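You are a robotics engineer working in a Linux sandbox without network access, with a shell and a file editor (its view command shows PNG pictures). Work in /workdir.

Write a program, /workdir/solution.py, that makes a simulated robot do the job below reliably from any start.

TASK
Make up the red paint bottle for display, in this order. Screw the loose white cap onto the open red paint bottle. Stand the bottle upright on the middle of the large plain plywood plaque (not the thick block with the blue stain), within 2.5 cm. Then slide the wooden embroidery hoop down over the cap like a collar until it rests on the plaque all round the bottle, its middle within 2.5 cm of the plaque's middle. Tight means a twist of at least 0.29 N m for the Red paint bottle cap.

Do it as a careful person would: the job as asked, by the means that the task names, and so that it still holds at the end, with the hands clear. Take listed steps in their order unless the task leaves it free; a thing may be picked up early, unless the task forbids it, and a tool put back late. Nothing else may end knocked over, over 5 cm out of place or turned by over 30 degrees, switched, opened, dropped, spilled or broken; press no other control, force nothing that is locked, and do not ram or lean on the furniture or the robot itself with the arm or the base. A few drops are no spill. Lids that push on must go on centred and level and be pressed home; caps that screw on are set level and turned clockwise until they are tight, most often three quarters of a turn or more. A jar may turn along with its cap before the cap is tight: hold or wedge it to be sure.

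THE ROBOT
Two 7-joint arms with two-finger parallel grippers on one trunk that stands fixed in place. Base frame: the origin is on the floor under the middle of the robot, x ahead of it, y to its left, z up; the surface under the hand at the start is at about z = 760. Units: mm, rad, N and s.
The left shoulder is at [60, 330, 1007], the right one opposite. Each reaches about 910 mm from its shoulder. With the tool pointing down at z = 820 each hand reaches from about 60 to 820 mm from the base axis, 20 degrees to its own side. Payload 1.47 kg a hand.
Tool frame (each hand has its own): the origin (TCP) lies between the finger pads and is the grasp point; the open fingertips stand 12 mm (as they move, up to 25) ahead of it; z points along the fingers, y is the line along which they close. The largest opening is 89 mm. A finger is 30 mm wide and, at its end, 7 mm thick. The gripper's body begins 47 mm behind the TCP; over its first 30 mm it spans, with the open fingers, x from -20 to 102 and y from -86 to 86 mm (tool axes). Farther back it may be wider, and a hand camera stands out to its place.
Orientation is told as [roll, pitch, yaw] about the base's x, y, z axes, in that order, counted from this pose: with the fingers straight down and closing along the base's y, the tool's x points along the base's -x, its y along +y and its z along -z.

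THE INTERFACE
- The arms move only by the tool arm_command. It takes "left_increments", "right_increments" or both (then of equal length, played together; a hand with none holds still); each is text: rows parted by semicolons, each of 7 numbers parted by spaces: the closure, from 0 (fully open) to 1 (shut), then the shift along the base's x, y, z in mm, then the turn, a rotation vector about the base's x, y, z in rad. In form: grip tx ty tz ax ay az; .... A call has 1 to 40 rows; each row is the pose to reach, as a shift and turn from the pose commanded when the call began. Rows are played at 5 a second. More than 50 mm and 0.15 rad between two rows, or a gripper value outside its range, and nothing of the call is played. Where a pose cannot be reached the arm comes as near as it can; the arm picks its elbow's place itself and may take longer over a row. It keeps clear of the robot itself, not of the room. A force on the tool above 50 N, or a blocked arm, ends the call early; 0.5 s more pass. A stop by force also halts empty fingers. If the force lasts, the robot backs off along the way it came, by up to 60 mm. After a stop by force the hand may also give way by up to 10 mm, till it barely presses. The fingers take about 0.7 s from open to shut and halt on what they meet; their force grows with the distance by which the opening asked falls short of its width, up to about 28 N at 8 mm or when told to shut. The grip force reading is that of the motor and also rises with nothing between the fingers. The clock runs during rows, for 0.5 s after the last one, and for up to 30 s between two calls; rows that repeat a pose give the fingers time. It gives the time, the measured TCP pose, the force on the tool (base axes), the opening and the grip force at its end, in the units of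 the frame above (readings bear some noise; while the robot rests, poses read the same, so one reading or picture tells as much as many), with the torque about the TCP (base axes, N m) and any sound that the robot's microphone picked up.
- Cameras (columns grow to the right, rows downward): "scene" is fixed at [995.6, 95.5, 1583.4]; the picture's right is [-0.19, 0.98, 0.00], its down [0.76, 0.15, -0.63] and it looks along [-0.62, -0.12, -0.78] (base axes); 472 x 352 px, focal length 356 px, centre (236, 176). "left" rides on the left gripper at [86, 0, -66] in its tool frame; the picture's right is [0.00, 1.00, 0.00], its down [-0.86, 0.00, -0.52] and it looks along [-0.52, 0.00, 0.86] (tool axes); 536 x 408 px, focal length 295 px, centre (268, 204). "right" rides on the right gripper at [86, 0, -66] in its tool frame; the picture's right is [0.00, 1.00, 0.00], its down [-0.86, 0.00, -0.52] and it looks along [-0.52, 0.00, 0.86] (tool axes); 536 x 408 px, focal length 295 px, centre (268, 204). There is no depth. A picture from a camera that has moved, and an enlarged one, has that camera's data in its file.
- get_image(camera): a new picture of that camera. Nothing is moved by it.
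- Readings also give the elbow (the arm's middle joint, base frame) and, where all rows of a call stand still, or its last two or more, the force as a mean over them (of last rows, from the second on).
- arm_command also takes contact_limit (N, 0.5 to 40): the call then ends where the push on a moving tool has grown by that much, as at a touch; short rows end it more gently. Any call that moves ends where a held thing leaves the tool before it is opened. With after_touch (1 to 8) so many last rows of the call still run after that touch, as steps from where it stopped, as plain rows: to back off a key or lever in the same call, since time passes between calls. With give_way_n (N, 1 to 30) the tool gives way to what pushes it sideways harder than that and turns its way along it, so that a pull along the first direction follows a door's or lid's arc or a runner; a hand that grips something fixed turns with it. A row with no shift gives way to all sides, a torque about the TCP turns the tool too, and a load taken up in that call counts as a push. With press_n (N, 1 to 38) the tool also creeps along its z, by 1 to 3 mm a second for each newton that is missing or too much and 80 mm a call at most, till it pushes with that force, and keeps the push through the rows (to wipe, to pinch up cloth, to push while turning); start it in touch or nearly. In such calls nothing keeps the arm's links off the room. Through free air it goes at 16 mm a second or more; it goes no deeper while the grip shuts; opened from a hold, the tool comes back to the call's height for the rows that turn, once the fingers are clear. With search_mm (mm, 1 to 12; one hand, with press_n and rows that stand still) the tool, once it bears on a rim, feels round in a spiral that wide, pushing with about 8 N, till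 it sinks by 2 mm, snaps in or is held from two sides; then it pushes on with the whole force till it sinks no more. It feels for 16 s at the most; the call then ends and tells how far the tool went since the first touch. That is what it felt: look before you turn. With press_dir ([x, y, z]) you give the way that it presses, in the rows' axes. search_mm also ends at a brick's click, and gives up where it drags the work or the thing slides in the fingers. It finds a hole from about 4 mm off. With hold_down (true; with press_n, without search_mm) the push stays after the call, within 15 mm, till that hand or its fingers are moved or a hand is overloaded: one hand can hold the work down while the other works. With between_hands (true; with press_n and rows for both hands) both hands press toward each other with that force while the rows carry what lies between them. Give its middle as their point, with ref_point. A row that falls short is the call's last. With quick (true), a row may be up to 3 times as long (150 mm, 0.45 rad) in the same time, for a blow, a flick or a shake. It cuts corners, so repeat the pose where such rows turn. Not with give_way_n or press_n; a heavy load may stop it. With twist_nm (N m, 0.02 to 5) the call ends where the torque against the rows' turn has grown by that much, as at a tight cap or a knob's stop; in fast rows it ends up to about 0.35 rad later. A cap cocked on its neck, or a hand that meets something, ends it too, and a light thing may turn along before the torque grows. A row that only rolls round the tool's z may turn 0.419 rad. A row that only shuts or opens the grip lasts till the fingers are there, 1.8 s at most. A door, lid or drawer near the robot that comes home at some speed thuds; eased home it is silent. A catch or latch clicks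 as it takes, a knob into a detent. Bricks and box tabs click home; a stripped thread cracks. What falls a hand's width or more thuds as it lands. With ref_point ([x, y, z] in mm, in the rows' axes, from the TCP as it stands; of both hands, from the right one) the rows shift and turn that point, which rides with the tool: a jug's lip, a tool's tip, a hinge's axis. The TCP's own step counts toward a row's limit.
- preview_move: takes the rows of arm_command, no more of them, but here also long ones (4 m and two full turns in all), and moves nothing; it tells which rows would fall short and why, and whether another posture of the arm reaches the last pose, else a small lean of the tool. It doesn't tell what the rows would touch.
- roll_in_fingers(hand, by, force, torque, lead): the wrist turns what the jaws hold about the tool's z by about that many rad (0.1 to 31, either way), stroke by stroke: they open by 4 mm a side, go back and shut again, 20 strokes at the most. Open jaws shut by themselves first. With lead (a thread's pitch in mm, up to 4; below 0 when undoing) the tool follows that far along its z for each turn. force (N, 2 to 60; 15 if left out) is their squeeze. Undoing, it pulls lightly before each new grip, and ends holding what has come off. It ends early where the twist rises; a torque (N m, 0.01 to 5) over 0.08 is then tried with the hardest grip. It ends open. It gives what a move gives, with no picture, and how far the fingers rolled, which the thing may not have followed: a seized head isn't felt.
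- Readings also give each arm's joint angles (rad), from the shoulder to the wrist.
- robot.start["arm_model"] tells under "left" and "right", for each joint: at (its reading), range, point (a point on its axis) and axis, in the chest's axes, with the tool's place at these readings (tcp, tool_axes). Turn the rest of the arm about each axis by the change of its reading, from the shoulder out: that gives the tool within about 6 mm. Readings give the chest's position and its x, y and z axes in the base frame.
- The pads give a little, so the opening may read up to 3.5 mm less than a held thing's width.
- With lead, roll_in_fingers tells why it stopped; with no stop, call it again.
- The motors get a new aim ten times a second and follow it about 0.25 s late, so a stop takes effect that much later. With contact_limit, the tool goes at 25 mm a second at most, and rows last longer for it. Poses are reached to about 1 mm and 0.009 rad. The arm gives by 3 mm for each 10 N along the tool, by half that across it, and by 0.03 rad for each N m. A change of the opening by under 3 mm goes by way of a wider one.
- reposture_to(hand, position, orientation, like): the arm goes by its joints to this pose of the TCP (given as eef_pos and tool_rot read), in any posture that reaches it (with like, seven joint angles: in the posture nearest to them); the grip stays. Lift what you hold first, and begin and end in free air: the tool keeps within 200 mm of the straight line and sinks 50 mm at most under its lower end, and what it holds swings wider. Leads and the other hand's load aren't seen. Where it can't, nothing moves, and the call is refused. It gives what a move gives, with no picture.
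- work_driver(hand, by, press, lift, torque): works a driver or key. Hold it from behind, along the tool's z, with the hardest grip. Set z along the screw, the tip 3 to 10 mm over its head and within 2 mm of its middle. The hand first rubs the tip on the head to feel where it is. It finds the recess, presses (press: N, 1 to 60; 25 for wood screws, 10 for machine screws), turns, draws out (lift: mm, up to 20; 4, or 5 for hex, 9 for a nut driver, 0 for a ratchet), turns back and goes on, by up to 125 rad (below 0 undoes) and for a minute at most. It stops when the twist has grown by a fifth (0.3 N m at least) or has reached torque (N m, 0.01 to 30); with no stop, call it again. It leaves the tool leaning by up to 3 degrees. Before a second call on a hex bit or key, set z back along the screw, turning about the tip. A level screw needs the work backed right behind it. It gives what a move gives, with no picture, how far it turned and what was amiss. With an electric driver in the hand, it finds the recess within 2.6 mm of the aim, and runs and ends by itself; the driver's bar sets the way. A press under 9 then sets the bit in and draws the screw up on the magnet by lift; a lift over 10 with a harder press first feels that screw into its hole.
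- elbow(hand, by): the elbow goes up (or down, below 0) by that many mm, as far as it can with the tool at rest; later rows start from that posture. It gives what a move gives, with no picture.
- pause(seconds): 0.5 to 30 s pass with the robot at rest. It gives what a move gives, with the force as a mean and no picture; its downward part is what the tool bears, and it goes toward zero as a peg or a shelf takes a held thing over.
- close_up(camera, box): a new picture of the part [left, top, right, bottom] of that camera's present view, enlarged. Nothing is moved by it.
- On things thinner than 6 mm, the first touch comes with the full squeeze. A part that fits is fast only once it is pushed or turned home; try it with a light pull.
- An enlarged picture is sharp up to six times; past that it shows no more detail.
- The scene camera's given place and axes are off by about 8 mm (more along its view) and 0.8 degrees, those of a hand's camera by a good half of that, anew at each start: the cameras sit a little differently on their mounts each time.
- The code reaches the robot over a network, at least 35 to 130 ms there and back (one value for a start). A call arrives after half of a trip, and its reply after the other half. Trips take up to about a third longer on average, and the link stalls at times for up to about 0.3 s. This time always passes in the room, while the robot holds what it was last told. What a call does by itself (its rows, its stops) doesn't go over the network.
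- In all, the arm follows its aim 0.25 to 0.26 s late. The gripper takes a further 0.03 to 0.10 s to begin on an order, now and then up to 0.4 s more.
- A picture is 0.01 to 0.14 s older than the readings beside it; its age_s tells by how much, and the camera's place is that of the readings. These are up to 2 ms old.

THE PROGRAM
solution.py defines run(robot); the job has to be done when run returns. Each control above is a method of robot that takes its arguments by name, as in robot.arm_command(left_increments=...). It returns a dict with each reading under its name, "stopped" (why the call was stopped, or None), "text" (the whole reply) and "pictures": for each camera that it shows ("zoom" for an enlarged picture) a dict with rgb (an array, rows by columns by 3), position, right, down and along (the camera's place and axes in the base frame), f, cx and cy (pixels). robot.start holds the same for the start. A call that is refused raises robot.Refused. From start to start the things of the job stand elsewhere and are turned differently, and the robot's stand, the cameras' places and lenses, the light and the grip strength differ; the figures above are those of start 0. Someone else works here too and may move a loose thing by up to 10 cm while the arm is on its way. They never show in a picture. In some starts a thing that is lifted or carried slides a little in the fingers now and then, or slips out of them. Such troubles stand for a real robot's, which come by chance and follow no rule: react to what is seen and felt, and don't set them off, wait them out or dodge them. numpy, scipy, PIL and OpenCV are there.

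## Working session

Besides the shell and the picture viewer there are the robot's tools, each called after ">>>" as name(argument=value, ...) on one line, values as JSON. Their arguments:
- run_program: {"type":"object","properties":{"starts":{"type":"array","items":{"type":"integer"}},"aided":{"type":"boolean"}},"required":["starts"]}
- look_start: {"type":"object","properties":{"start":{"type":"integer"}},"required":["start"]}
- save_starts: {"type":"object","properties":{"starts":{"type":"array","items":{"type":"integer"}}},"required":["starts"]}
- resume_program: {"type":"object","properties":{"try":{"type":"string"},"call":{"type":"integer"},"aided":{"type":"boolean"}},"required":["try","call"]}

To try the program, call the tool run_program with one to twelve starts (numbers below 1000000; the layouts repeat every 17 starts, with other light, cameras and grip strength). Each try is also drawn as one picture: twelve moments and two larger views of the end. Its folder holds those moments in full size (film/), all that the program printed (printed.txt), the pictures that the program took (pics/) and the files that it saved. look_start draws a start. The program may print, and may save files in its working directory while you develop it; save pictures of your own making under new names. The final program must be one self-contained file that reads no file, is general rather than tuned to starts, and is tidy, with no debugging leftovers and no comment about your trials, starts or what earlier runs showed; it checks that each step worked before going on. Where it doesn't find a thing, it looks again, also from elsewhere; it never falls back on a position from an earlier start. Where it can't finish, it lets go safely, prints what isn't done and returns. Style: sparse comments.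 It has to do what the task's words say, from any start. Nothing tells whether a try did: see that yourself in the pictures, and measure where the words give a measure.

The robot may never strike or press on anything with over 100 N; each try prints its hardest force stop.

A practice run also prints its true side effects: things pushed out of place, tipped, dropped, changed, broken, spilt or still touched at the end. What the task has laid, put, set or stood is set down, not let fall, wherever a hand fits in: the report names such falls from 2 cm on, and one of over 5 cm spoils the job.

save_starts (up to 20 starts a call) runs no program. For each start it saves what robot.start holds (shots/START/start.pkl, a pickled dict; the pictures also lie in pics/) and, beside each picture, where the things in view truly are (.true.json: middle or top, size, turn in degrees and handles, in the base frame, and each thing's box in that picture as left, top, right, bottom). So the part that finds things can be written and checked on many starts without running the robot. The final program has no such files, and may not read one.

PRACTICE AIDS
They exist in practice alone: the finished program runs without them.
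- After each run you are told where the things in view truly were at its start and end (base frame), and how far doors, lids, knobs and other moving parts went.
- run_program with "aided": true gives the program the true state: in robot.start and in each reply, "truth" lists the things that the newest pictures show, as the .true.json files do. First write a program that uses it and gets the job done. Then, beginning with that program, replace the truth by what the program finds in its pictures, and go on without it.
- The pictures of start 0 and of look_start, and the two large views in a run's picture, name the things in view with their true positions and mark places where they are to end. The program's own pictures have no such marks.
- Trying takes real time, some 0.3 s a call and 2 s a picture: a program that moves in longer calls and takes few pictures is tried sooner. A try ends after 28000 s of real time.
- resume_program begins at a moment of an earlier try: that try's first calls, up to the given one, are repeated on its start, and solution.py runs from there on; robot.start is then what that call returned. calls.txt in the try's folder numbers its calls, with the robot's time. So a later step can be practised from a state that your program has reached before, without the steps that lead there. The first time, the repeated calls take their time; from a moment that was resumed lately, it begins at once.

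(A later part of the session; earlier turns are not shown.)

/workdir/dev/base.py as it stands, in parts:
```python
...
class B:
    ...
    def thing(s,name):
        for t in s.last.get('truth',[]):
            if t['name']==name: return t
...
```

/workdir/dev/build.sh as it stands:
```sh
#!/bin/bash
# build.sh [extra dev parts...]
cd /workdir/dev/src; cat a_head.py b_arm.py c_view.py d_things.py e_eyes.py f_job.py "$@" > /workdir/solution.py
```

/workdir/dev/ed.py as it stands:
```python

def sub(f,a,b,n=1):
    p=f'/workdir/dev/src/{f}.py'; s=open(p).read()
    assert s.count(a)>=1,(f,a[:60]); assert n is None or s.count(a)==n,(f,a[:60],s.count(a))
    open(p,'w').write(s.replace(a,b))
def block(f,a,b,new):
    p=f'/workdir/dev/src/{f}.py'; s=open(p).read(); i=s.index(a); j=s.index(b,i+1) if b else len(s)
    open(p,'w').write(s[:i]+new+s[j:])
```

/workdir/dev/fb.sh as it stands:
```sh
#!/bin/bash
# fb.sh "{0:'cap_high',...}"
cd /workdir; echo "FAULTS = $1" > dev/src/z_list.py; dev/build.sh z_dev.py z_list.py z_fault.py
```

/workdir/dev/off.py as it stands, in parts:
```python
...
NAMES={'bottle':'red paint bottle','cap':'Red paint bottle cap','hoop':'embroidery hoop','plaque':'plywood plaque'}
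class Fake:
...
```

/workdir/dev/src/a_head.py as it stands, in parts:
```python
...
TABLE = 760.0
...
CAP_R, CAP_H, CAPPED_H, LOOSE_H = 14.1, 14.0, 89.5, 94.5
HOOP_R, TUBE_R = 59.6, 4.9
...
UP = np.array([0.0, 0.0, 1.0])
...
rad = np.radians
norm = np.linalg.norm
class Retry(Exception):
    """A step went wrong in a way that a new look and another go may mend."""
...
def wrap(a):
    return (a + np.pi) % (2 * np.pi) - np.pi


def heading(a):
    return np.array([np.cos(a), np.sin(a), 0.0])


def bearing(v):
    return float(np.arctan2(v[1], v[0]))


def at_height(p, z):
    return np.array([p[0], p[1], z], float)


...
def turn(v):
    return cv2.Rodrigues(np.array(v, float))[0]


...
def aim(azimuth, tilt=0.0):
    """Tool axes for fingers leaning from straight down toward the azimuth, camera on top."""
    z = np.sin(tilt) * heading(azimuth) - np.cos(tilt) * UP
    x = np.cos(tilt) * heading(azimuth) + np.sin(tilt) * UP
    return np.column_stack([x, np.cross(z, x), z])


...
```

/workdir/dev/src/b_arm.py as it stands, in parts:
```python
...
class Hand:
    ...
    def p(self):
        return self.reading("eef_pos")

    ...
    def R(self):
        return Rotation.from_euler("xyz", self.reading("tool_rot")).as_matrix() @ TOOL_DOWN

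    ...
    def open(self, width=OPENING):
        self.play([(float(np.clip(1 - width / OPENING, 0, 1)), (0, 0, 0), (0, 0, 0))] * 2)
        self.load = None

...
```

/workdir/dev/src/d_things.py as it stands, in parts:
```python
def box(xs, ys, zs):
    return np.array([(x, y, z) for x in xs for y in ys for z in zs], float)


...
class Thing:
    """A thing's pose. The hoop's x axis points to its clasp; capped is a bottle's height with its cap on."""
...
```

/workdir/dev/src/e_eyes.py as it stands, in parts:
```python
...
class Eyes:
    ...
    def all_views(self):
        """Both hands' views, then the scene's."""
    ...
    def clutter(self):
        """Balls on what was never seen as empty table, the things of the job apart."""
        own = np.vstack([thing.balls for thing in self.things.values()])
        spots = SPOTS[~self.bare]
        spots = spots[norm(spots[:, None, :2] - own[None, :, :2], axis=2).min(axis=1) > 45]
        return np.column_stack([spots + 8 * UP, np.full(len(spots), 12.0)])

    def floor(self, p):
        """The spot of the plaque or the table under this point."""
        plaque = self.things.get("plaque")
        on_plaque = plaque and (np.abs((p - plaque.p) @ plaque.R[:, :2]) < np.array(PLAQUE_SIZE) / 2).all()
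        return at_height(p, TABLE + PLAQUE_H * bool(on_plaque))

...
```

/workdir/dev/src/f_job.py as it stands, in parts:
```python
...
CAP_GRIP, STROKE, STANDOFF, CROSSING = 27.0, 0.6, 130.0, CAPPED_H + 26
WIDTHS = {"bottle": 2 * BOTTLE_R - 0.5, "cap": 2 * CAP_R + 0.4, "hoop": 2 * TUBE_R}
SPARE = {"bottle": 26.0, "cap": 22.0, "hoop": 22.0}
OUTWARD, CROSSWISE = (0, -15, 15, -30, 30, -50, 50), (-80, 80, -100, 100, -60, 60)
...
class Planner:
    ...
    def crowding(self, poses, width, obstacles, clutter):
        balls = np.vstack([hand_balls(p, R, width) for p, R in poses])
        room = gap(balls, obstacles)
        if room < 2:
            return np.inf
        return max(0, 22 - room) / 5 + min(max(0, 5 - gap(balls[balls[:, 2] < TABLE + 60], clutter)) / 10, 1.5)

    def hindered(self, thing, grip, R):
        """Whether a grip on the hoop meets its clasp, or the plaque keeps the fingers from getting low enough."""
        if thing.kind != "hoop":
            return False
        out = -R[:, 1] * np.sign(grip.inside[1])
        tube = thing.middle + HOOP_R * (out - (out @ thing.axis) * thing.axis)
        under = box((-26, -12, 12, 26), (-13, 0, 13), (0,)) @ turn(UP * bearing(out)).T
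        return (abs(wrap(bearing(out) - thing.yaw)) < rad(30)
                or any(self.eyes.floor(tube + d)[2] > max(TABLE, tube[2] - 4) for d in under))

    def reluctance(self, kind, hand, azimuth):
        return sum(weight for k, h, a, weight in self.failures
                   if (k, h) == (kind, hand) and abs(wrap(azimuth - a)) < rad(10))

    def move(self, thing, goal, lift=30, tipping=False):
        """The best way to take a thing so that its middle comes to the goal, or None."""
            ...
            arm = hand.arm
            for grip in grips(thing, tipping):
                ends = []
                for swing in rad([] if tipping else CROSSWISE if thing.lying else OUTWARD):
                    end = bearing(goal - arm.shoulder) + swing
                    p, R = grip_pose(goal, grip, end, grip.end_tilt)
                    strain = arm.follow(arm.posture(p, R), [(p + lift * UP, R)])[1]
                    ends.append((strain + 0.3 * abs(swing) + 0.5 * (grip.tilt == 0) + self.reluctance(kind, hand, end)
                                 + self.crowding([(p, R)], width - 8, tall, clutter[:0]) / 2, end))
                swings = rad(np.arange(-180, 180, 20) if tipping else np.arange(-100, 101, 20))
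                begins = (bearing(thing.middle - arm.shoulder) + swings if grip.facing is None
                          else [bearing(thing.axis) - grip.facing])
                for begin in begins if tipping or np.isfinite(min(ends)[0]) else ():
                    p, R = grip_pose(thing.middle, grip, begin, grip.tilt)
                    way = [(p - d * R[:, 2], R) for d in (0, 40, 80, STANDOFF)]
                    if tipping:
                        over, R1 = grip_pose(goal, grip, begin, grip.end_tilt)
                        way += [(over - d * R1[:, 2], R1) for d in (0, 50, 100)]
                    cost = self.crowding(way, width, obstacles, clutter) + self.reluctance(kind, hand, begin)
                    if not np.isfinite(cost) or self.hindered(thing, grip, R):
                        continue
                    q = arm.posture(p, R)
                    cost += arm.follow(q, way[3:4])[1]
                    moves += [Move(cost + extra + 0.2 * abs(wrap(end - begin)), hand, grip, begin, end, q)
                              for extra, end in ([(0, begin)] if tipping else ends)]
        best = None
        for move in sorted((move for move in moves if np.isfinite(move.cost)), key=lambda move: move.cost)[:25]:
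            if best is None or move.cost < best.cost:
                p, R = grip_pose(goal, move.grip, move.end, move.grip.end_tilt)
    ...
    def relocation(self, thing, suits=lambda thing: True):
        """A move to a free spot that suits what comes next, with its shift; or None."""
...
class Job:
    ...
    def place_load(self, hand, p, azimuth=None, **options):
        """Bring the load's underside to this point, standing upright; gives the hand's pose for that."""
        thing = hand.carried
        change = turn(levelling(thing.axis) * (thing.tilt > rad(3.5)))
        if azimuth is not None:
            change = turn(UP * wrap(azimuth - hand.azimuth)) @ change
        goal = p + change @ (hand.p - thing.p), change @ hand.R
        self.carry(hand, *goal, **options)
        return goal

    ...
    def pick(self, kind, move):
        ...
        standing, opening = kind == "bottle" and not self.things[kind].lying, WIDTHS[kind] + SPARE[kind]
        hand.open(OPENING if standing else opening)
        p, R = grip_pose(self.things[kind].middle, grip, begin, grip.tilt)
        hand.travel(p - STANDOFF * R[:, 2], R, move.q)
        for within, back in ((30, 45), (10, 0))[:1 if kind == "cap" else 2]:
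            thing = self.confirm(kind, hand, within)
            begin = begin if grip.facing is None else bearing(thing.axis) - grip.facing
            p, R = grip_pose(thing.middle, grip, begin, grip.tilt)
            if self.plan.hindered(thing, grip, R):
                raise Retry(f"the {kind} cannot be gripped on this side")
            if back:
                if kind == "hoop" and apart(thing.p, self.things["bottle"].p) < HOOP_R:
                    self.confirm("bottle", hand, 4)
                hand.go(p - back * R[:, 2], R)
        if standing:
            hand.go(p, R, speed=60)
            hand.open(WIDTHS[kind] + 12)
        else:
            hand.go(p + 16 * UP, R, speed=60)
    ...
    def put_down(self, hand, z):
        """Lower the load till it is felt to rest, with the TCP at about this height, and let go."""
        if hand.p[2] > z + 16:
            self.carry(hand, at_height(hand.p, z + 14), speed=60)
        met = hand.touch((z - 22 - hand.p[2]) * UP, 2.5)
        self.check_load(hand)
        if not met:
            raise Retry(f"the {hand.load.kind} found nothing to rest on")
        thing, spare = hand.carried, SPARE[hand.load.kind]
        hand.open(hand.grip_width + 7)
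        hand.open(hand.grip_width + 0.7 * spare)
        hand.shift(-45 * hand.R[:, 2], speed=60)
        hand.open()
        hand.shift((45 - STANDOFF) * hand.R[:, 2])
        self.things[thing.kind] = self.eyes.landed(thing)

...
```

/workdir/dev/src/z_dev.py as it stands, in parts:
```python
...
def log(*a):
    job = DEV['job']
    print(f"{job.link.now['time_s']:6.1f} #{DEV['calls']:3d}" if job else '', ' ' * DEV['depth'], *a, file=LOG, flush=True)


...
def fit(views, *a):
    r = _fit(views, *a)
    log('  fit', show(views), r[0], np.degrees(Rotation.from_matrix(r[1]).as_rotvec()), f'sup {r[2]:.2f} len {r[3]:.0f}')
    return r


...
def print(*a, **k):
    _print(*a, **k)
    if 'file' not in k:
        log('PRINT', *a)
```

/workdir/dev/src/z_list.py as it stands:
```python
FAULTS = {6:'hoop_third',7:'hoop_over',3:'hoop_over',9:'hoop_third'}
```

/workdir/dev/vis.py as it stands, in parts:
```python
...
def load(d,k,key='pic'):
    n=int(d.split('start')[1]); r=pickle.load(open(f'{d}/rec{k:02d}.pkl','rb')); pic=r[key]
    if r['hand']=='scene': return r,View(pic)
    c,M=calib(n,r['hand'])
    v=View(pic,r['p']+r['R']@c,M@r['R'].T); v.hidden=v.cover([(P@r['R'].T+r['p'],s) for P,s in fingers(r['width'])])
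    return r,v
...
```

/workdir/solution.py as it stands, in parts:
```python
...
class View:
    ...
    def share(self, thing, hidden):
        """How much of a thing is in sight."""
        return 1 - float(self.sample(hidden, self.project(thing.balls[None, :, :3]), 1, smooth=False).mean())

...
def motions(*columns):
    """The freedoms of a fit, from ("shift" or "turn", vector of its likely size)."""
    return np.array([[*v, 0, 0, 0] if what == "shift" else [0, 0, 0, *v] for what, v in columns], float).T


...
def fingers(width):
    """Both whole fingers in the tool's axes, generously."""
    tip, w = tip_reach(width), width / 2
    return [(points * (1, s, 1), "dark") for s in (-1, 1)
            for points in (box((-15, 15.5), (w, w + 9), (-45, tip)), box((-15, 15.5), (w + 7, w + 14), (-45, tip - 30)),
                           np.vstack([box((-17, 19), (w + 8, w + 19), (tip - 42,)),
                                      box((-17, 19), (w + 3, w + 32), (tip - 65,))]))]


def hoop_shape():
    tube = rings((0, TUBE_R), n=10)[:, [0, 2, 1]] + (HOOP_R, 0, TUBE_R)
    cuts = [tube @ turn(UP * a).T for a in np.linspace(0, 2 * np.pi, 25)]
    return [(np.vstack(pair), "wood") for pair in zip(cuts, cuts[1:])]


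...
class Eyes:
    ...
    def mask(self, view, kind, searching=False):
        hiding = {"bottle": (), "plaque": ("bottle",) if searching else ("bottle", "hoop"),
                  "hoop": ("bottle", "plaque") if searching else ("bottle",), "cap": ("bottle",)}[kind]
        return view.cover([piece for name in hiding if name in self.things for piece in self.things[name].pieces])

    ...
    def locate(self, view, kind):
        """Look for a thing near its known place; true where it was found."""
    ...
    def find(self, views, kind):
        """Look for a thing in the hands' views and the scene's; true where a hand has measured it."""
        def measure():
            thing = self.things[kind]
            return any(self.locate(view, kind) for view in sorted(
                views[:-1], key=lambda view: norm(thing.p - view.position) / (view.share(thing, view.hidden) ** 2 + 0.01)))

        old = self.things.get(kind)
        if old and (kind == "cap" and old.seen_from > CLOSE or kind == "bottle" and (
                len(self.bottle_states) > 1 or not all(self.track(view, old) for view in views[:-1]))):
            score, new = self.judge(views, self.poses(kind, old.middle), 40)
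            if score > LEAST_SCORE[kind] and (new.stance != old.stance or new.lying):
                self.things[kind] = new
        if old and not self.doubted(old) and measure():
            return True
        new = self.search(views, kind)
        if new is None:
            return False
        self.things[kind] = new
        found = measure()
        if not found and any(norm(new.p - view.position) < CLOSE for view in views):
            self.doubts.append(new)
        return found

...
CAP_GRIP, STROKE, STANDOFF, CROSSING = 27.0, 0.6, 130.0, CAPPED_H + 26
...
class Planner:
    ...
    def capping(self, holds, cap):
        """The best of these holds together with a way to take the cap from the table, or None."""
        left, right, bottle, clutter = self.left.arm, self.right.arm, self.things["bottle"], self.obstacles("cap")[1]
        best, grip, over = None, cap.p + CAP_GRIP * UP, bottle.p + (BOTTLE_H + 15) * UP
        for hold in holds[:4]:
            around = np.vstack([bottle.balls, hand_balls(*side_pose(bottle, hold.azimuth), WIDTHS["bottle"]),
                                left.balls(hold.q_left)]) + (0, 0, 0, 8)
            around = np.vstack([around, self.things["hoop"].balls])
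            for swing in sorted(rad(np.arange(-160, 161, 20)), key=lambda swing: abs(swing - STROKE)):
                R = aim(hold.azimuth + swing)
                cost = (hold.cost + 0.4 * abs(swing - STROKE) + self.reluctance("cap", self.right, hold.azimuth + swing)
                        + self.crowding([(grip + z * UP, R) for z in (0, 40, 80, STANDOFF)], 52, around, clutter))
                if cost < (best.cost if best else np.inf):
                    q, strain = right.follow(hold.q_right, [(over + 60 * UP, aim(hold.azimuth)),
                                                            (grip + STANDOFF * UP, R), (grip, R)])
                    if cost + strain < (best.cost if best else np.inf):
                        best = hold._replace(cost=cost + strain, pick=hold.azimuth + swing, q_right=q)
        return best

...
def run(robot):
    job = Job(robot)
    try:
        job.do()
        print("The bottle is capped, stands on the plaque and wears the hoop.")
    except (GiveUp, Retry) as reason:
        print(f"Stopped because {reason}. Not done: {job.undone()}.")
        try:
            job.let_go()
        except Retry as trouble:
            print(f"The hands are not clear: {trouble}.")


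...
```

```bash
cd /workdir; for s in 3 6 7; do echo "== $s"; awk '/INJECT/{f=1} f' runs/020_start$s/log.txt | grep -v "  fit \|find =" | cut -c1-150 | head -42; done; cat dev/off.py
```

```text
== 3
 247.4 #161    INJECT drop hoop_over
 252.9 #165  PRINT Trouble: the hoop slipped out of the fingers.
 252.9 #165  let_go
 258.1 #168  survey
 259.1 #172    locate = True (v32l,<bottle+ [745.8   1.5 811. ] tilt0 yaw40 ERR[ 0.8 -0.5 -1. ] T0>)
 259.1 #172    locate = True (v32l,<plaque [745.5   0.6 764.5] tilt0 yaw17 ERR[ 0.5 -0.4  0.5] T0>)
 259.1 #172    locate = True (v33r,<hoop [741.6 -15.3 774.5] tilt1 yaw-147 ERR[-4.9 -0.9  0.5] T0 dyaw-0>)
 259.1 #172  collar
 259.1 #172   move = Move(2.31 right tilt45 [-12.1 -59.6  21.5] 25->26) hoop
 259.1 #172   pick hoop Move(2.31 right tilt45 [-12.1 -59.6  21.5] 25->26)
 266.4 #175    confirm hoop right 30
 267.4 #177     locate = True (v34r,<hoop [746.9 -14.  772.8] tilt0 yaw-147 ERR[ 0.4  0.4 -1.2] T0 dyaw-0>)
 267.4 #177    confirm bottle right 4
 268.7 #179     locate = True (v35r,<bottle+ [745.2   1.  811. ] tilt0 yaw40 ERR[ 0.2 -1.  -1. ] T0>)
 270.1 #180    confirm hoop right 10
 271.1 #182     locate = True (v36r,<hoop [746.8 -14.2 772.3] tilt1 yaw-147 ERR[ 0.3  0.2 -1.7] T0 dyaw-0>)
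 276.5 #185      ! arm_command right stopped in row 13 (right hand): the force on the tool changed by as much as [765.2 -71.1 788.3] [ 0.1 -0.5  0.1] 
 278.4 #187    shut = True (11.20,[765.1 -70.8 788.8])
 278.4 #187   draw_near right [765.4 -56.  797.6] M 30
 281.5 #191   held = True <hoop [746.3  -4.7 802.2] tilt2 yaw-146 ERR[ 1.9  1.6 -1.8] T0 dyaw-0>
 281.5 #191   place_load right [745.4  -4.6 884.5]
 284.5 #194   held = True <hoop [746.5  -3.3 888.8] tilt4 yaw-146 ERR[ 2.   2.  -2.2] T0 dyaw-0>
 284.5 #194   place_load right [745.5   0.6 884.5]
 285.8 #195   follow_plaque right
 286.8 #197    locate = True (v39r,<plaque [745.5   0.6 764.5] tilt0 yaw17 ERR[ 0.5 -0.4  0.5] T0>)
 288.0 #200   locate = True (v40r,<bottle+ [746.    1.1 811. ] tilt0 yaw40 ERR[ 1.  -0.9 -1. ] T0>)
 289.5 #202   held = True <hoop [746.3   0.7 889.9] tilt1 yaw-146 ERR[ 2.8  1.9 -2.1] T3 dyaw-1>
 289.5 #202   place_load right [745.5   0.6 785. ]
 294.4 #205   held = True <hoop [745.9   0.3 789.6] tilt2 yaw-146 ERR[ 2.4  2.6 -2.4] T3 dyaw-1>
 294.4 #205   place_load right [745.5   0.6 778. ]
 295.5 #206   put_down right 792.40
 297.5 #207      ! arm_command right stopped in row 7 (right hand): the force on the tool changed by as much as  [762.7 -57.3 789.1] [ 0.2 -0.1 -0.2] 
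 304.9 #214    locate = True (v44r,<hoop [743.   -0.6 772.7] tilt1 yaw-143 ERR[ 0.6  0.7 -1.3] T0 dyaw2>)
 304.9 #214    locate = True (v44r,<plaque [744.8   2.  764.5] tilt0 yaw16 ERR[0.8 0.  0.5] T0>)
 304.9 #214   check_placing = None ([-1.8 -2.5 -1.2],{'hoop', 'bottle'})
 308.8 #216  survey (bottle,hoop)
 309.9 #220    locate = True (v45l,<bottle+ [746.    1.1 811. ] tilt0 yaw40 ERR[ 1.  -1.9 -1. ] T0>)
 309.9 #220    locate = True (v45l,<hoop [743.   -0.6 772.7] tilt1 yaw-143 ERR[ 0.6  0.7 -1.3] T0 dyaw2>)
 309.9 #220  PRINT The bottle is capped, stands on the plaque and wears the hoop.
== 6
 255.5 #169    INJECT drop hoop_third
 261.9 #174  PRINT Trouble: the hoop slipped out of the fingers.
 261.9 #174  let_go
 266.7 #177  survey
 267.7 #181    locate = True (v32l,<bottle+ [817.9  10.2 811. ] tilt0 yaw28 ERR[ 1.9  0.2 -1. ] T0>)
 267.7 #181    locate = True (v32l,<plaque [818.    8.3 764.5] tilt0 yaw140 ERR[0.  0.3 0.5] T0>)
 267.7 #181    locate = False (v32l,<hoop [776.2  -0.2 773.9] tilt0 yaw26 ERR[-51.1  -5.9  -0.1] T0 dyaw-0>)
 267.7 #181    locate = False (v33r,<hoop [776.2  -0.2 773.9] tilt0 yaw26 ERR[-51.1  -5.9  -0.1] T0 dyaw-0>)
 267.7 #181    search = <hoop [842.  -11.1 773.9] tilt0 yaw0 ERR[ 14.7 -16.8  -0.1] T0 dyaw-26> hoop
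 267.7 #181    locate = True (v32l,<hoop [829.8   4.6 771. ] tilt1 yaw28 ERR[ 2.5 -1.1 -3. ] T0 dyaw2>)
 267.7 #181  collar
 267.7 #181   move = None hoop
 267.7 #181   relocate hoop
 267.7 #181    move = None hoop
 267.7 #181    move = None hoop
 267.7 #181    move = None hoop
 267.7 #181    move = None hoop
 267.7 #181    move = None hoop
 267.7 #181    move = None hoop
 267.7 #181    move = None hoop
 267.7 #181    move = None hoop
 267.7 #181    move = None hoop
 267.7 #181    move = None hoop
 267.7 #181    move = None hoop
 267.7 #181    move = None hoop
 267.7 #181    move = None hoop
 267.7 #181    move = None hoop
 267.7 #181    move = None hoop
 267.7 #181  PRINT Stopped because no hand can bring the hoop within easy reach. Not done: laying the hoop round it.
 267.7 #181  let_go
== 7
 286.0 #197    INJECT drop hoop_over
 291.4 #201  PRINT Trouble: the hoop slipped out of the fingers.
 291.4 #201  let_go
 295.8 #204  survey
 296.9 #208    locate = True (v40l,<bottle+ [722.5  22.4 811. ] tilt0 yaw43 ERR[ 0.5  0.4 -1. ] T0>)
 296.9 #208    locate = True (v40l,<plaque [721.7  23.5 764.5] tilt0 yaw-5 ERR[0.7 1.5 0.5] T0>)
 296.9 #208    locate = True (v40l,<hoop [738.3  16.2 773.9] tilt3 yaw-99 ERR[0.  1.2 0.9] T8 dyaw-4>)
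 296.9 #208  collar
 296.9 #208   move = None hoop
 296.9 #208   relocate hoop
 296.9 #208    move = None hoop
 296.9 #208    move = None hoop
 296.9 #208    move = None hoop
 296.9 #208    move = None hoop
 296.9 #208    move = None hoop
 296.9 #208    move = None hoop
 296.9 #208    move = None hoop
 296.9 #208    move = None hoop
 296.9 #208    move = None hoop
 296.9 #208    move = None hoop
 296.9 #208    move = None hoop
 296.9 #208    move = None hoop
 296.9 #208    move = None hoop
 296.9 #208    move = None hoop
 296.9 #208    move = None hoop
 296.9 #208  PRINT Stopped because no hand can bring the hoop within easy reach. Not done: laying the hoop round it.
 296.9 #208  let_go
import pickle,json,sys,time,glob
src=''.join(open(f'/workdir/dev/src/{n}.py').read() for n in 'a_head b_arm c_view d_things e_eyes f_job'.split())
exec(compile(src,'/workdir/solution.py','exec'))
from PIL import Image
np.set_printoptions(precision=2,suppress=True,linewidth=200)
NAMES={'bottle':'red paint bottle','cap':'Red paint bottle cap','hoop':'embroidery hoop','plaque':'plywood plaque'}
class Fake:
    class Refused(Exception): pass
    def __init__(s,n): s.start=pickle.load(open(f'/workdir/shots/{n}/start.pkl','rb'))
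    def pause(s,seconds): return s.start
    def get_image(s,camera): return s.start
def sheet(ims,n):
    ims=list(ims)
    while len(ims)%n: ims.append(np.zeros_like(ims[0]))
    Image.fromarray(np.vstack([np.hstack(ims[i:i+n]) for i in range(0,len(ims),n)])).save('/workdir/dev/m.png')
def loadv(run,k):
    d=glob.glob(f'/workdir/runs/{run}*')[0]; r=pickle.load(open(f'{d}/v{k:03d}.pkl','rb'))
    r['rgb']=cv2.imdecode(r['png'],1); v=View(dict(r['pic'],rgb=r['rgb']),r['position'],r['axes'])
    v.hidden=v.cover([(P@r['R'].T+r['p'],s) for P,s in fingers(r['width'])])
    r['things']={k:Thing(k,*t) for k,t in r['things'].items()}
    if r['load']: r['things'][r['load'][0]]=Thing(*r['load'])
    return r,v
def overlay(rgb,view,things,S=2,box=None,focus=None,gamma=1):
    im=cv2.resize((255*(rgb/255.)**gamma).astype(np.uint8),None,fx=S,fy=S,interpolation=cv2.INTER_CUBIC)
    for t in things:
        try: P,n,s=view.outline(t.pieces,0*view.hidden)
        except Exception: continue
        for u,v in (view.project(P)+.5)*S-.5: cv2.circle(im,(int(round(u)),int(round(v))),1,(0,255,0),-1)
    if box:
        c=(view.project(np.vstack([p for p,_ in (focus or things[0]).pieces]))+.5)*S; m=(c.min(0)+c.max(0))/2; h=np.ptp(c,axis=0).max()*.7
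        M=np.array([[2*h/box,0,m[0]-h],[0,2*h/box,m[1]-h]]); im=cv2.warpAffine(im,M,(box,box),flags=cv2.INTER_LINEAR|cv2.WARP_INVERSE_MAP)
    return im
```

```bash
cd /workdir; python - <<'E'
import sys; sys.path.insert(0,'dev')
from ed import *
block('f_job','    def hindered(self','    def reluctance(','''    def hindrance(self, thing, grip, R):
        """How bad a grip on the hoop is: it may meet the clasp, or the plaque may keep the fingers too high."""
        if thing.kind != "hoop":
            return 0.0
        out = -R[:, 1] * np.sign(grip.inside[1])
        if abs(wrap(bearing(out) - thing.yaw)) < rad(30):
            return np.inf
        tube = thing.middle + HOOP_R * (out - (out @ thing.axis) * thing.axis)
        under = box((-26, -12, 12, 26), (-13, 0, 13), (0,)) @ turn(UP * bearing(out)).T
        return max(0.0, max(self.eyes.floor(tube + d)[2] for d in under) + 4 - tube[2])

''')
sub('f_job','''                    cost = self.crowding(way, width, obstacles, clutter) + self.reluctance(kind, hand, begin)
                    if not np.isfinite(cost) or self.hindered(thing, grip, R):
''','''                    cost = (self.crowding(way, width, obstacles, clutter) + self.hindrance(thing, grip, R)
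                            + self.reluctance(kind, hand, begin))
                    if not np.isfinite(cost):
''')
sub('f_job','''            if self.plan.hindered(thing, grip, R):
                raise Retry(f"the {kind} cannot be gripped on this side")
''','''            if np.isinf(self.plan.hindrance(thing, grip, R)):
                raise Retry("the hoop's clasp is in the way")
''')
E
cat > dev/hoopplan.py <<'E'
exec(open('/workdir/dev/off.py').read())
rng=np.random.default_rng(0)
bad=0;N=0
for n in range(17):
    job=Job(Fake(n)); job.eyes.all_views()
    tr={t['name']:t for f in glob.glob(f'/workdir/shots/{n}/**/*scene*.true.json',recursive=True) for t in (lambda j: j if isinstance(j,list) else j.get('things',j))(json.load(open(f)))}
    t=tr[NAMES['plaque']]; pl=Thing('plaque',at_height(t['centre'],TABLE),turn(UP*rad(t['yaw'])))
    job.things['plaque']=pl
    out=[]
    for k in range(8):
        job.things['bottle']=Thing('bottle',job.top+np.r_[rng.normal(0,2,2),0],capped=CAPPED_H)
        a=rng.uniform(0,6.28); d=rng.uniform(5,33)*heading(a); lo=d@pl.R[:,0]
        tilt=rad(8)*(abs(lo)>14)*np.sign(lo)
        h=Thing('hoop',job.top+d-1.5*UP*(tilt!=0),turn(pl.R[:,1]*tilt)@turn(UP*rng.uniform(0,6.28)))
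        job.things['hoop']=h
        m=job.plan.move(h,job.top+TUBE_R*UP,CROSSING); N+=1
        if m is None:
            r=job.plan.relocation(h); out.append(f'NONE({norm(d):.0f},{"rel" if r else "--"})'); bad+=r is None
        else:
            hi=job.plan.hindrance(h,m.grip,aim(m.begin,m.grip.tilt)); out.append(f'{m.cost:.1f}/{hi:.1f}'); bad+=hi>2
    print(n,pl.p[:2],*out,flush=True)
print(bad,N)
E
ls shots/0 shots/0/* | head -20; time python dev/hoopplan.py
```

```text
shots/0/start.pkl

shots/0:
pics
start.pkl

shots/0/pics:
000_left.json
000_left.png
000_left.true.json
000_right.json
000_right.png
000_right.true.json
000_scene.json
000_scene.png
000_scene.true.json
0 [731. -62.] 5.4/0.0 2.6/0.5 4.4/0.0 3.1/0.0 2.0/0.0 5.3/0.0 2.8/0.0 8.3/6.1
1 [ 712. -116.] 2.3/0.0 3.4/0.0 5.2/0.0 3.0/0.0 9.8/4.2 3.4/0.0 2.1/0.0 11.7/7.2
2 [ 823. -105.] 3.8/0.0 6.5/0.0 NONE(29,--) NONE(30,--) 2.9/0.0 5.3/0.0 4.9/0.0 NONE(29,--)
3 [745.   1.] 10.0/4.6 4.1/0.0 2.8/0.0 2.0/0.0 5.6/0.0 2.7/0.0 12.5/7.8 10.7/5.9
4 [629. 101.] 2.0/0.0 2.1/0.0 4.5/0.0 2.4/0.0 5.2/2.7 2.5/0.0 3.0/0.0 2.3/0.0
5 [759. -68.] 3.9/0.0 6.3/0.0 NONE(25,--) 1.9/0.0 5.6/0.0 6.5/0.0 1.8/0.0 7.2/0.5
6 [818.   8.] 8.1/0.0 5.7/0.0 NONE(27,--) 6.4/0.0 4.3/0.0 5.9/0.0 4.2/0.0 1.8/0.0
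7 [721.  22.] NONE(18,--) 2.4/0.0 3.6/0.0 13.3/8.4 12.1/7.7 2.2/0.0 2.3/0.0 3.7/0.0
8 [ 720. -137.] 3.4/0.0 4.1/0.0 3.8/0.0 3.2/0.0 3.1/0.0 2.2/0.0 2.2/0.0 2.5/0.0
9 [808. -61.] 3.1/0.0 8.2/0.0 5.6/0.0 2.6/0.0 6.1/0.0 2.1/0.0 3.1/0.0 7.2/0.0
10 [778. 112.] 4.7/0.0 5.3/0.0 NONE(21,--) 5.9/0.0 5.8/0.0 3.6/0.0 6.0/1.7 2.7/0.0
11 [721.  14.] 13.6/6.5 2.3/0.0 1.8/0.0 2.6/0.0 2.3/0.0 6.8/0.0 4.1/0.0 2.4/0.0
12 [719.  89.] 4.1/0.0 4.5/0.0 2.4/0.0 5.3/0.0 5.3/0.0 16.8/8.9 11.5/8.7 4.5/0.0
13 [752.  -6.] 4.4/0.0 4.5/0.5 4.2/0.0 2.3/0.0 3.1/0.0 7.3/0.0 4.0/0.0 1.9/0.0
14 [707. -39.] 4.4/0.0 4.5/0.0 1.9/0.0 5.0/0.0 2.0/0.0 2.3/0.0 2.1/0.0 4.0/0.0
15 [754.  60.] 2.1/0.0 2.4/0.0 4.3/1.0 2.7/0.0 3.2/0.0 3.5/0.0 2.1/0.0 2.5/0.0
16 [859.  53.] NONE(22,--) 2.1/0.0 NONE(30,--) 2.3/0.0 6.2/0.0 2.0/0.0 5.9/0.0 6.8/0.0
21 136
real	3m27.791s
user	3m29.030s
sys	0m0.897s
```

```bash
cd /workdir; python - <<'E'
import sys; sys.path.insert(0,'dev')
from ed import *
sub('f_job','''SPARE = {"bottle": 26.0, "cap": 22.0, "hoop": 22.0}''','''SPARE, RELEASE = {"bottle": 26.0, "cap": 22.0, "hoop": 14.0}, 15.0''')
sub('f_job','''self.crowding([(p, R)], width - 8, tall, clutter[:0])''','''self.crowding([(p, R)], WIDTHS[kind] + RELEASE, tall, clutter[:0])''')
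sub('f_job','''        thing, spare = hand.carried, SPARE[hand.load.kind]
''','''        thing = hand.carried
''')
sub('f_job','''hand.open(hand.grip_width + 0.7 * spare)''','''hand.open(hand.grip_width + RELEASE)''')
sub('f_job','''under = box((-26, -12, 12, 26)''','''under = box((-20, -10, 10, 20)''')
E
time python dev/hoopplan.py
```

```text
0 [731. -62.] 5.2/0.0 2.0/0.0 4.2/0.0 2.9/0.0 2.0/0.0 5.1/0.0 2.6/0.0 2.3/0.0
1 [ 712. -116.] 2.0/0.0 3.0/0.0 4.9/0.0 2.6/0.0 5.3/0.0 3.4/0.0 2.1/0.0 3.6/0.0
2 [ 823. -105.] 2.1/0.0 6.6/0.0 NONE(29,--) NONE(30,--) 3.0/0.0 5.4/0.0 4.7/0.0 NONE(29,--)
3 [745.   1.] 9.8/4.6 3.8/0.0 2.7/0.0 2.0/0.0 5.3/0.0 2.7/0.0 12.2/7.8 4.4/0.0
4 [629. 101.] 2.0/0.0 2.1/0.0 4.1/0.0 2.2/0.0 2.6/0.0 2.5/0.0 2.5/0.0 2.0/0.0
5 [759. -68.] 3.3/0.0 6.0/0.0 7.1/0.0 1.9/0.0 5.5/0.0 4.7/0.0 1.8/0.0 6.5/0.5
6 [818.   8.] 6.8/0.0 5.1/0.0 NONE(27,--) 6.2/0.0 4.5/0.0 5.8/0.0 4.1/0.0 1.7/0.0
7 [721.  22.] 7.5/0.0 2.3/0.0 2.6/0.0 12.9/8.4 11.8/7.7 2.2/0.0 2.3/0.0 3.2/0.0
8 [ 720. -137.] 3.4/0.0 3.2/0.0 3.5/0.0 3.1/0.0 2.1/0.0 2.1/0.0 2.2/0.0 2.5/0.0
9 [808. -61.] 2.6/0.0 4.3/0.0 2.8/0.0 2.4/0.0 5.5/0.0 2.1/0.0 2.8/0.0 7.0/0.0
10 [778. 112.] 4.5/0.0 5.2/0.0 NONE(21,--) 5.7/0.0 5.2/0.0 3.6/0.0 5.2/1.7 2.2/0.0
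11 [721.  14.] 13.4/6.5 2.2/0.0 1.8/0.0 2.0/0.0 2.3/0.0 5.1/0.0 3.6/0.0 2.3/0.0
12 [719.  89.] 3.6/0.0 1.9/0.0 2.4/0.0 5.2/0.0 5.4/0.0 7.3/0.0 3.6/0.0 3.7/0.0
13 [752.  -6.] 4.0/0.0 2.6/0.0 4.2/0.0 2.3/0.0 2.8/0.0 6.5/0.0 3.4/0.0 2.0/0.0
14 [707. -39.] 4.1/0.0 4.4/0.0 1.9/0.0 4.2/0.0 2.0/0.0 2.3/0.0 2.2/0.0 3.6/0.0
15 [754.  60.] 2.1/0.0 2.4/0.0 2.7/0.0 2.7/0.0 2.9/0.0 3.5/0.0 2.2/0.0 2.4/0.0
16 [859.  53.] NONE(22,--) 2.1/0.0 NONE(30,--) 2.3/0.0 6.1/0.0 2.0/0.0 5.6/0.0 6.8/0.0
12 136
real	2m51.157s
user	2m53.983s
sys	0m0.565s
```

```bash
cd /workdir; python - <<'E'
import sys; sys.path.insert(0,'dev')
from ed import *
sub('f_job','''    except (GiveUp, Retry) as reason:''','''    except Exception as reason:''')
open('dev/src/z_dev.py','a').write('''

_do = Job.do


def do(self):
    try:
        return _do(self)
    except Exception:
        log('EXC', traceback.format_exc())
        raise


Job.do = do
''')
E
dev/build.sh; awk 'length>118{print FILENAME": "FNR": "length": "$0}' dev/src/[a-f]_*.py | cut -c1-190
python - <<'E'
import ast,re,collections
s=open('/workdir/solution.py').read(); t=ast.parse(s)
words=collections.Counter(re.findall(r'[A-Za-z_]\w*',s))
for n in ast.walk(t):
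    if isinstance(n,(ast.FunctionDef,ast.ClassDef)) and words[n.name]<2: print('unused def',n.name)
    if isinstance(n,ast.FunctionDef):
        st={x.id for x in ast.walk(n) if isinstance(x,ast.Name) and isinstance(x.ctx,ast.Store)}|{a.arg for a in n.args.args}
        ld={x.id for x in ast.walk(n) if isinstance(x,ast.Name) and isinstance(x.ctx,ast.Load)}
        u=st-ld-{'_','self'}
        if u: print(n.name,u)
for n in t.body:
    if isinstance(n,ast.Assign):
        for x in ast.walk(n.targets[0]):
            if isinstance(x,ast.Name) and words[x.id]<2: print('unused const',x.id)
E
dev/fb.sh "{6:'hoop_third',7:'hoop_over',1:'moved_bottle',8:'bottle_low',13:'cap_high'}"
```

```text
dev/src/d_things.py: 26: 120:             for points in (box((-15, 15.5), (w, w + 9), (-45, tip)), box((-15, 15.5), (w + 7, w + 14), (-45, tip - 30)),
dev/src/e_eyes.py: 144: 119:         shift, R, support, length = fit([view], [self.mask(view, kind)], thing.pieces, thing.middle, motions(*freedom))
dev/src/e_eyes.py: 180: 123:                 views[:-1], key=lambda view: norm(thing.p - view.position) / (view.share(thing, view.hidden) ** 2 + 0.01)))
dev/src/f_job.py: 144: 120:                 cost = (hold.cost + 0.4 * abs(swing - STROKE) + self.reluctance("cap", self.right, hold.azimuth + swing)
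dev/src/f_job.py: 173: 119:         handy = (self.left.arm.shoulder + self.right.arm.shoulder) / 2 + (410, -170 if thing.kind == "cap" else -50, 0)
unused def run
stroke {'turned'}
```

>>> run_program(starts=[6,7,1,8,13], aided=true)

```text
start 6: the program ran to its end; ended at 455 s after 323 calls; force stops 0; side effects: hoop was dropped, not set down; picture: runs/021_start6/film.png
truly, at the start (base frame, mm): red paint bottle middle [450.0, -169.0, 803.0], turned -16.0 degrees; plywood plaque middle [818.0, 8.0, 764.0], turned 140.0 degrees; embroidery hoop middle [463.0, 135.0, 765.0], turned -17.0 degrees; Red paint bottle cap middle [570.0, -150.0, 767.0], turned -90.0 degrees
truly, at the end (base frame, mm): red paint bottle middle [818.0, 8.0, 812.0], turned 9.0 degrees; plywood plaque middle [818.0, 8.0, 764.0], turned 140.0 degrees; embroidery hoop middle [819.0, 9.0, 774.0], turned -25.0 degrees; rubber stamp middle [690.0, -385.0, 774.0], turned -104.0 degrees; plywood tag middle [700.0, -510.0, 762.0], turned -109.0 degrees
truly, parts that move: right chest buckle turns from 170 (shut) to 0 (open) degrees: 22 at the start, 22 to 22 on the way, 22 at the end; right chest handle turns from -50 (shut) to 78 (open) degrees: 70 at the start, 70 to 70 on the way, 70 at the end
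Trouble: the hoop slipped out of the fingers.
Trouble: the hoop slipped out of the fingers.
Trouble: the bottle is not as it was.
Trouble: the hoop slipped out of the fingers.
The bottle is capped, stands on the plaque and wears the hoop.

start 7: the program ran to its end; ended at 345 s after 251 calls; force stops 0; side effects: hoop was dropped, not set down; picture: runs/021_start7/film.png
truly, at the start (base frame, mm): red paint bottle middle [291.0, 7.0, 803.0], turned 170.0 degrees; plywood plaque middle [721.0, 22.0, 764.0], turned 175.0 degrees; embroidery hoop middle [381.0, 175.0, 765.0], turned -102.0 degrees; Red paint bottle cap middle [370.0, -150.0, 767.0], turned -90.0 degrees; brad middle [585.0, 209.0, 768.0], turned -116.0 degrees; brad middle [583.0, 219.0, 768.0], turned -72.0 degrees; brad tin lid middle [606.0, 222.0, 777.0], turned -138.0 degrees; brad middle [600.0, 199.0, 768.0], turned 75.0 degrees; cream mount board middle [500.0, -250.0, 761.0], turned -81.0 degrees; round brad tin middle [606.0, 222.0, 769.0], turned -138.0 degrees; brad middle [614.0, 199.0, 768.0], turned -69.0 degrees; grey mount board middle [595.0, -250.0, 761.0], turned -97.0 degrees; rubber stamp middle [490.0, -385.0, 774.0], turned -104.0 degrees; airmail envelope pack middle [648.0, 315.0, 768.0], turned -156.0 degrees; green brad card middle [676.0, 257.0, 763.0], turned -151.0 degrees; metal letter card middle [647.0, 372.0, 774.0], turned -131.0 degrees
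truly, at the end (base frame, mm): red paint bottle middle [722.0, 23.0, 812.0], turned -176.0 degrees; plywood plaque middle [721.0, 22.0, 764.0], turned 175.0 degrees; embroidery hoop middle [724.0, 19.0, 774.0], turned -156.0 degrees; rubber stamp middle [490.0, -385.0, 774.0], turned -104.0 degrees; plywood tag middle [500.0, -510.0, 762.0], turned -109.0 degrees; flower brad card middle [600.0, 469.0, 764.0], turned -90.0 degrees; small plywood blank middle [610.0, -504.0, 778.0], turned -65.0 degrees; ink pad middle [620.0, -385.0, 768.0], turned -90.0 degrees; small plywood blank middle [612.0, -502.0, 770.0], turned -57.0 degrees; small plywood blank middle [609.0, -503.0, 766.0], turned -55.0 degrees; cream mount board middle [500.0, -250.0, 761.0], turned -81.0 degrees; metal letter card middle [647.0, 372.0, 774.0], turned -131.0 degrees; striped brad card middle [633.0, 430.0, 766.0], turned 127.0 degrees; keepsake brad card middle [648.0, 365.0, 768.0], turned 80.0 degrees; airmail envelope pack middle [648.0, 315.0, 768.0], turned -156.0 degrees; heart key charm middle [669.0, 570.0, 791.0], turned -76.0 degrees
truly, parts that move: charm organiser right clip turns from 0 (shut) to 100 (open) degrees: -0 at the start, -0 to -0 on the way, -0 at the end; charm organiser lid turns from 0 (shut) to 165 (open) degrees: -0 at the start, -0 to -0 on the way, -0 at the end; right chest buckle turns from 170 (shut) to 0 (open) degrees: 22 at the start, 22 to 22 on the way, 22 at the end; right chest handle turns from -50 (shut) to 78 (open) degrees: 70 at the start, 70 to 70 on the way, 70 at the end; press lever turns from 0 (shut) to 95 (open) degrees: -0 at the start, -0 to -0 on the way, -0 at the end; right lid strap turns from 0 (shut) to -100 (open) degrees: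 88 at the start, 88 to 88 on the way, 88 at the end
Trouble: the hoop slipped out of the fingers.
The bottle is capped, stands on the plaque and wears the hoop.

start 1: the program ran to its end; ended at 285 s after 191 calls; force stops 0; side effects: none; picture: runs/021_start1/film.png
truly, at the start (base frame, mm): red paint bottle middle [485.0, -155.0, 803.0], turned -135.0 degrees; plywood plaque middle [712.0, -116.0, 764.0], turned -176.0 degrees; embroidery hoop middle [610.0, 253.0, 765.0], turned -176.0 degrees; Red paint bottle cap middle [570.0, -200.0, 767.0], turned -90.0 degrees; cream mount board middle [700.0, -300.0, 761.0], turned -81.0 degrees; rubber stamp middle [690.0, -435.0, 774.0], turned -104.0 degrees; plywood tag middle [700.0, -560.0, 762.0], turned -109.0 degrees; grey mount board middle [795.0, -300.0, 761.0], turned -97.0 degrees
truly, at the end (base frame, mm): red paint bottle middle [712.0, -116.0, 812.0], turned -150.0 degrees; plywood plaque middle [712.0, -116.0, 764.0], turned -176.0 degrees; embroidery hoop middle [709.0, -119.0, 774.0], turned 146.0 degrees; rubber stamp middle [690.0, -435.0, 774.0], turned -104.0 degrees
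truly, parts that move: right chest handle turns from -50 (shut) to 78 (open) degrees: 70 at the start, 70 to 70 on the way, 70 at the end
Trouble: the bottle is not as it was.
Trouble: the hoop is not where it was.
The bottle is capped, stands on the plaque and wears the hoop.

start 8: the program ran to its end; ended at 290 s after 183 calls; force stops 0; side effects: none; picture: runs/021_start8/film.png
truly, at the start (base frame, mm): red paint bottle middle [466.0, -177.0, 803.0], turned -43.0 degrees; plywood plaque middle [720.0, -137.0, 764.0], turned -116.0 degrees; embroidery hoop middle [607.0, 352.0, 765.0], turned -2.0 degrees; Red paint bottle cap middle [570.0, -200.0, 767.0], turned -90.0 degrees; cream mount board middle [700.0, -300.0, 761.0], turned -81.0 degrees
truly, at the end (base frame, mm): red paint bottle middle [724.0, -135.0, 812.0], turned -63.0 degrees; plywood plaque middle [720.0, -137.0, 764.0], turned -116.0 degrees; embroidery hoop middle [720.0, -134.0, 774.0], turned 13.0 degrees; rubber stamp middle [690.0, -435.0, 774.0], turned -104.0 degrees
truly, parts that move: right chest buckle turns from 170 (shut) to 0 (open) degrees: 22 at the start, 22 to 22 on the way, 22 at the end; charm organiser right clip turns from 0 (shut) to 100 (open) degrees: -0 at the start, -0 to -0 on the way, -0 at the end; charm organiser lid turns from 0 (shut) to 165 (open) degrees: -0 at the start, -0 to -0 on the way, -0 at the end; right chest handle turns from -50 (shut) to 78 (open) degrees: 70 at the start, 70 to 70 on the way, 70 at the end
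Trouble: the bottle slipped out of the fingers.
The bottle is capped, stands on the plaque and wears the hoop.

start 13: the program ran to its end; ended at 332 s after 212 calls; force stops 0; side effects: none; picture: runs/021_start13/film.png
truly, at the start (base frame, mm): red paint bottle middle [551.0, 46.0, 803.0], turned -49.0 degrees; plywood plaque middle [752.0, -6.0, 764.0], turned 114.0 degrees; embroidery hoop middle [528.0, 196.0, 765.0], turned -88.0 degrees; Red paint bottle cap middle [520.0, -200.0, 767.0], turned -90.0 degrees; brad tin lid middle [756.0, 171.0, 777.0], turned -138.0 degrees; round brad tin middle [756.0, 171.0, 769.0], turned -138.0 degrees
truly, at the end (base frame, mm): red paint bottle middle [751.0, -5.0, 812.0], turned -32.0 degrees; plywood plaque middle [752.0, -6.0, 764.0], turned 114.0 degrees; embroidery hoop middle [752.0, -8.0, 774.0], turned -79.0 degrees; rubber stamp middle [640.0, -435.0, 774.0], turned -104.0 degrees; plywood tag middle [650.0, -560.0, 762.0], turned -109.0 degrees; cream mount board middle [650.0, -300.0, 761.0], turned -81.0 degrees; charm organiser right clip middle [705.0, 541.0, 788.0], turned to -0.0 degrees (shut 0.0, open 100.0)
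truly, parts that move: charm organiser right clip turns from 0 (shut) to 100 (open) degrees: -0 at the start, -0 to -0 on the way, -0 at the end; right chest buckle turns from 170 (shut) to 0 (open) degrees: 22 at the start, 22 to 22 on the way, 22 at the end; right chest handle turns from -50 (shut) to 78 (open) degrees: 70 at the start, 70 to 70 on the way, 70 at the end
Trouble: the cap slipped out of the fingers.
The bottle is capped, stands on the plaque and wears the hoop.
```

```bash
cd /workdir; python - <<'E'
import sys; sys.path.insert(0,'dev')
from ed import *
block('d_things','''    return [(points * (1, s, 1), "dark") for s in (-1, 1)''','''

def hoop_shape''','''    parts = (box((-15, 15.5), (w, w + 9), (-45, tip)), box((-15, 15.5), (w + 7, w + 14), (-45, tip - 30)),
             np.vstack([box((-17, 19), (w + 8, w + 19), (tip - 42,)), box((-17, 19), (w + 3, w + 32), (tip - 65,))]))
    return [(points * (1, s, 1), "dark") for s in (-1, 1) for points in parts]
''')
sub('e_eyes','''        shift, R, support, length = fit([view], [self.mask(view, kind)], thing.pieces, thing.middle, motions(*freedom))
''','''        mask = self.mask(view, kind)
        shift, R, support, length = fit([view], [mask], thing.pieces, thing.middle, motions(*freedom))
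''')
block('e_eyes','''        def measure():''','''        old = self.things.get(kind)
        if old and (kind == "cap"''','''        def remoteness(view):
            thing = self.things[kind]
            return norm(thing.p - view.position) / (view.share(thing, view.hidden) ** 2 + 0.01)

        def measure():
            return any(self.locate(view, kind) for view in sorted(views[:-1], key=remoteness))

''')
sub('f_job','''                R = aim(hold.azimuth + swing)
                cost = (hold.cost + 0.4 * abs(swing - STROKE) + self.reluctance("cap", self.right, hold.azimuth + swing)
''','''                pick = hold.azimuth + swing
                R = aim(pick)
                cost = (hold.cost + 0.4 * abs(swing - STROKE) + self.reluctance("cap", self.right, pick)
''')
sub('f_job','pick=hold.azimuth + swing, q_right=q','pick=pick, q_right=q')
sub('f_job','''        handy = (self.left.arm.shoulder + self.right.arm.shoulder) / 2 + (410, -170 if thing.kind == "cap" else -50, 0)
''','''        chest = (self.left.arm.shoulder + self.right.arm.shoulder) / 2
        handy = chest + (410, -170 if thing.kind == "cap" else -50, 0)
''')
E
dev/build.sh z_dev.py; python -c "import ast;ast.parse(open('solution.py').read())"
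```

```text
(no output)
```

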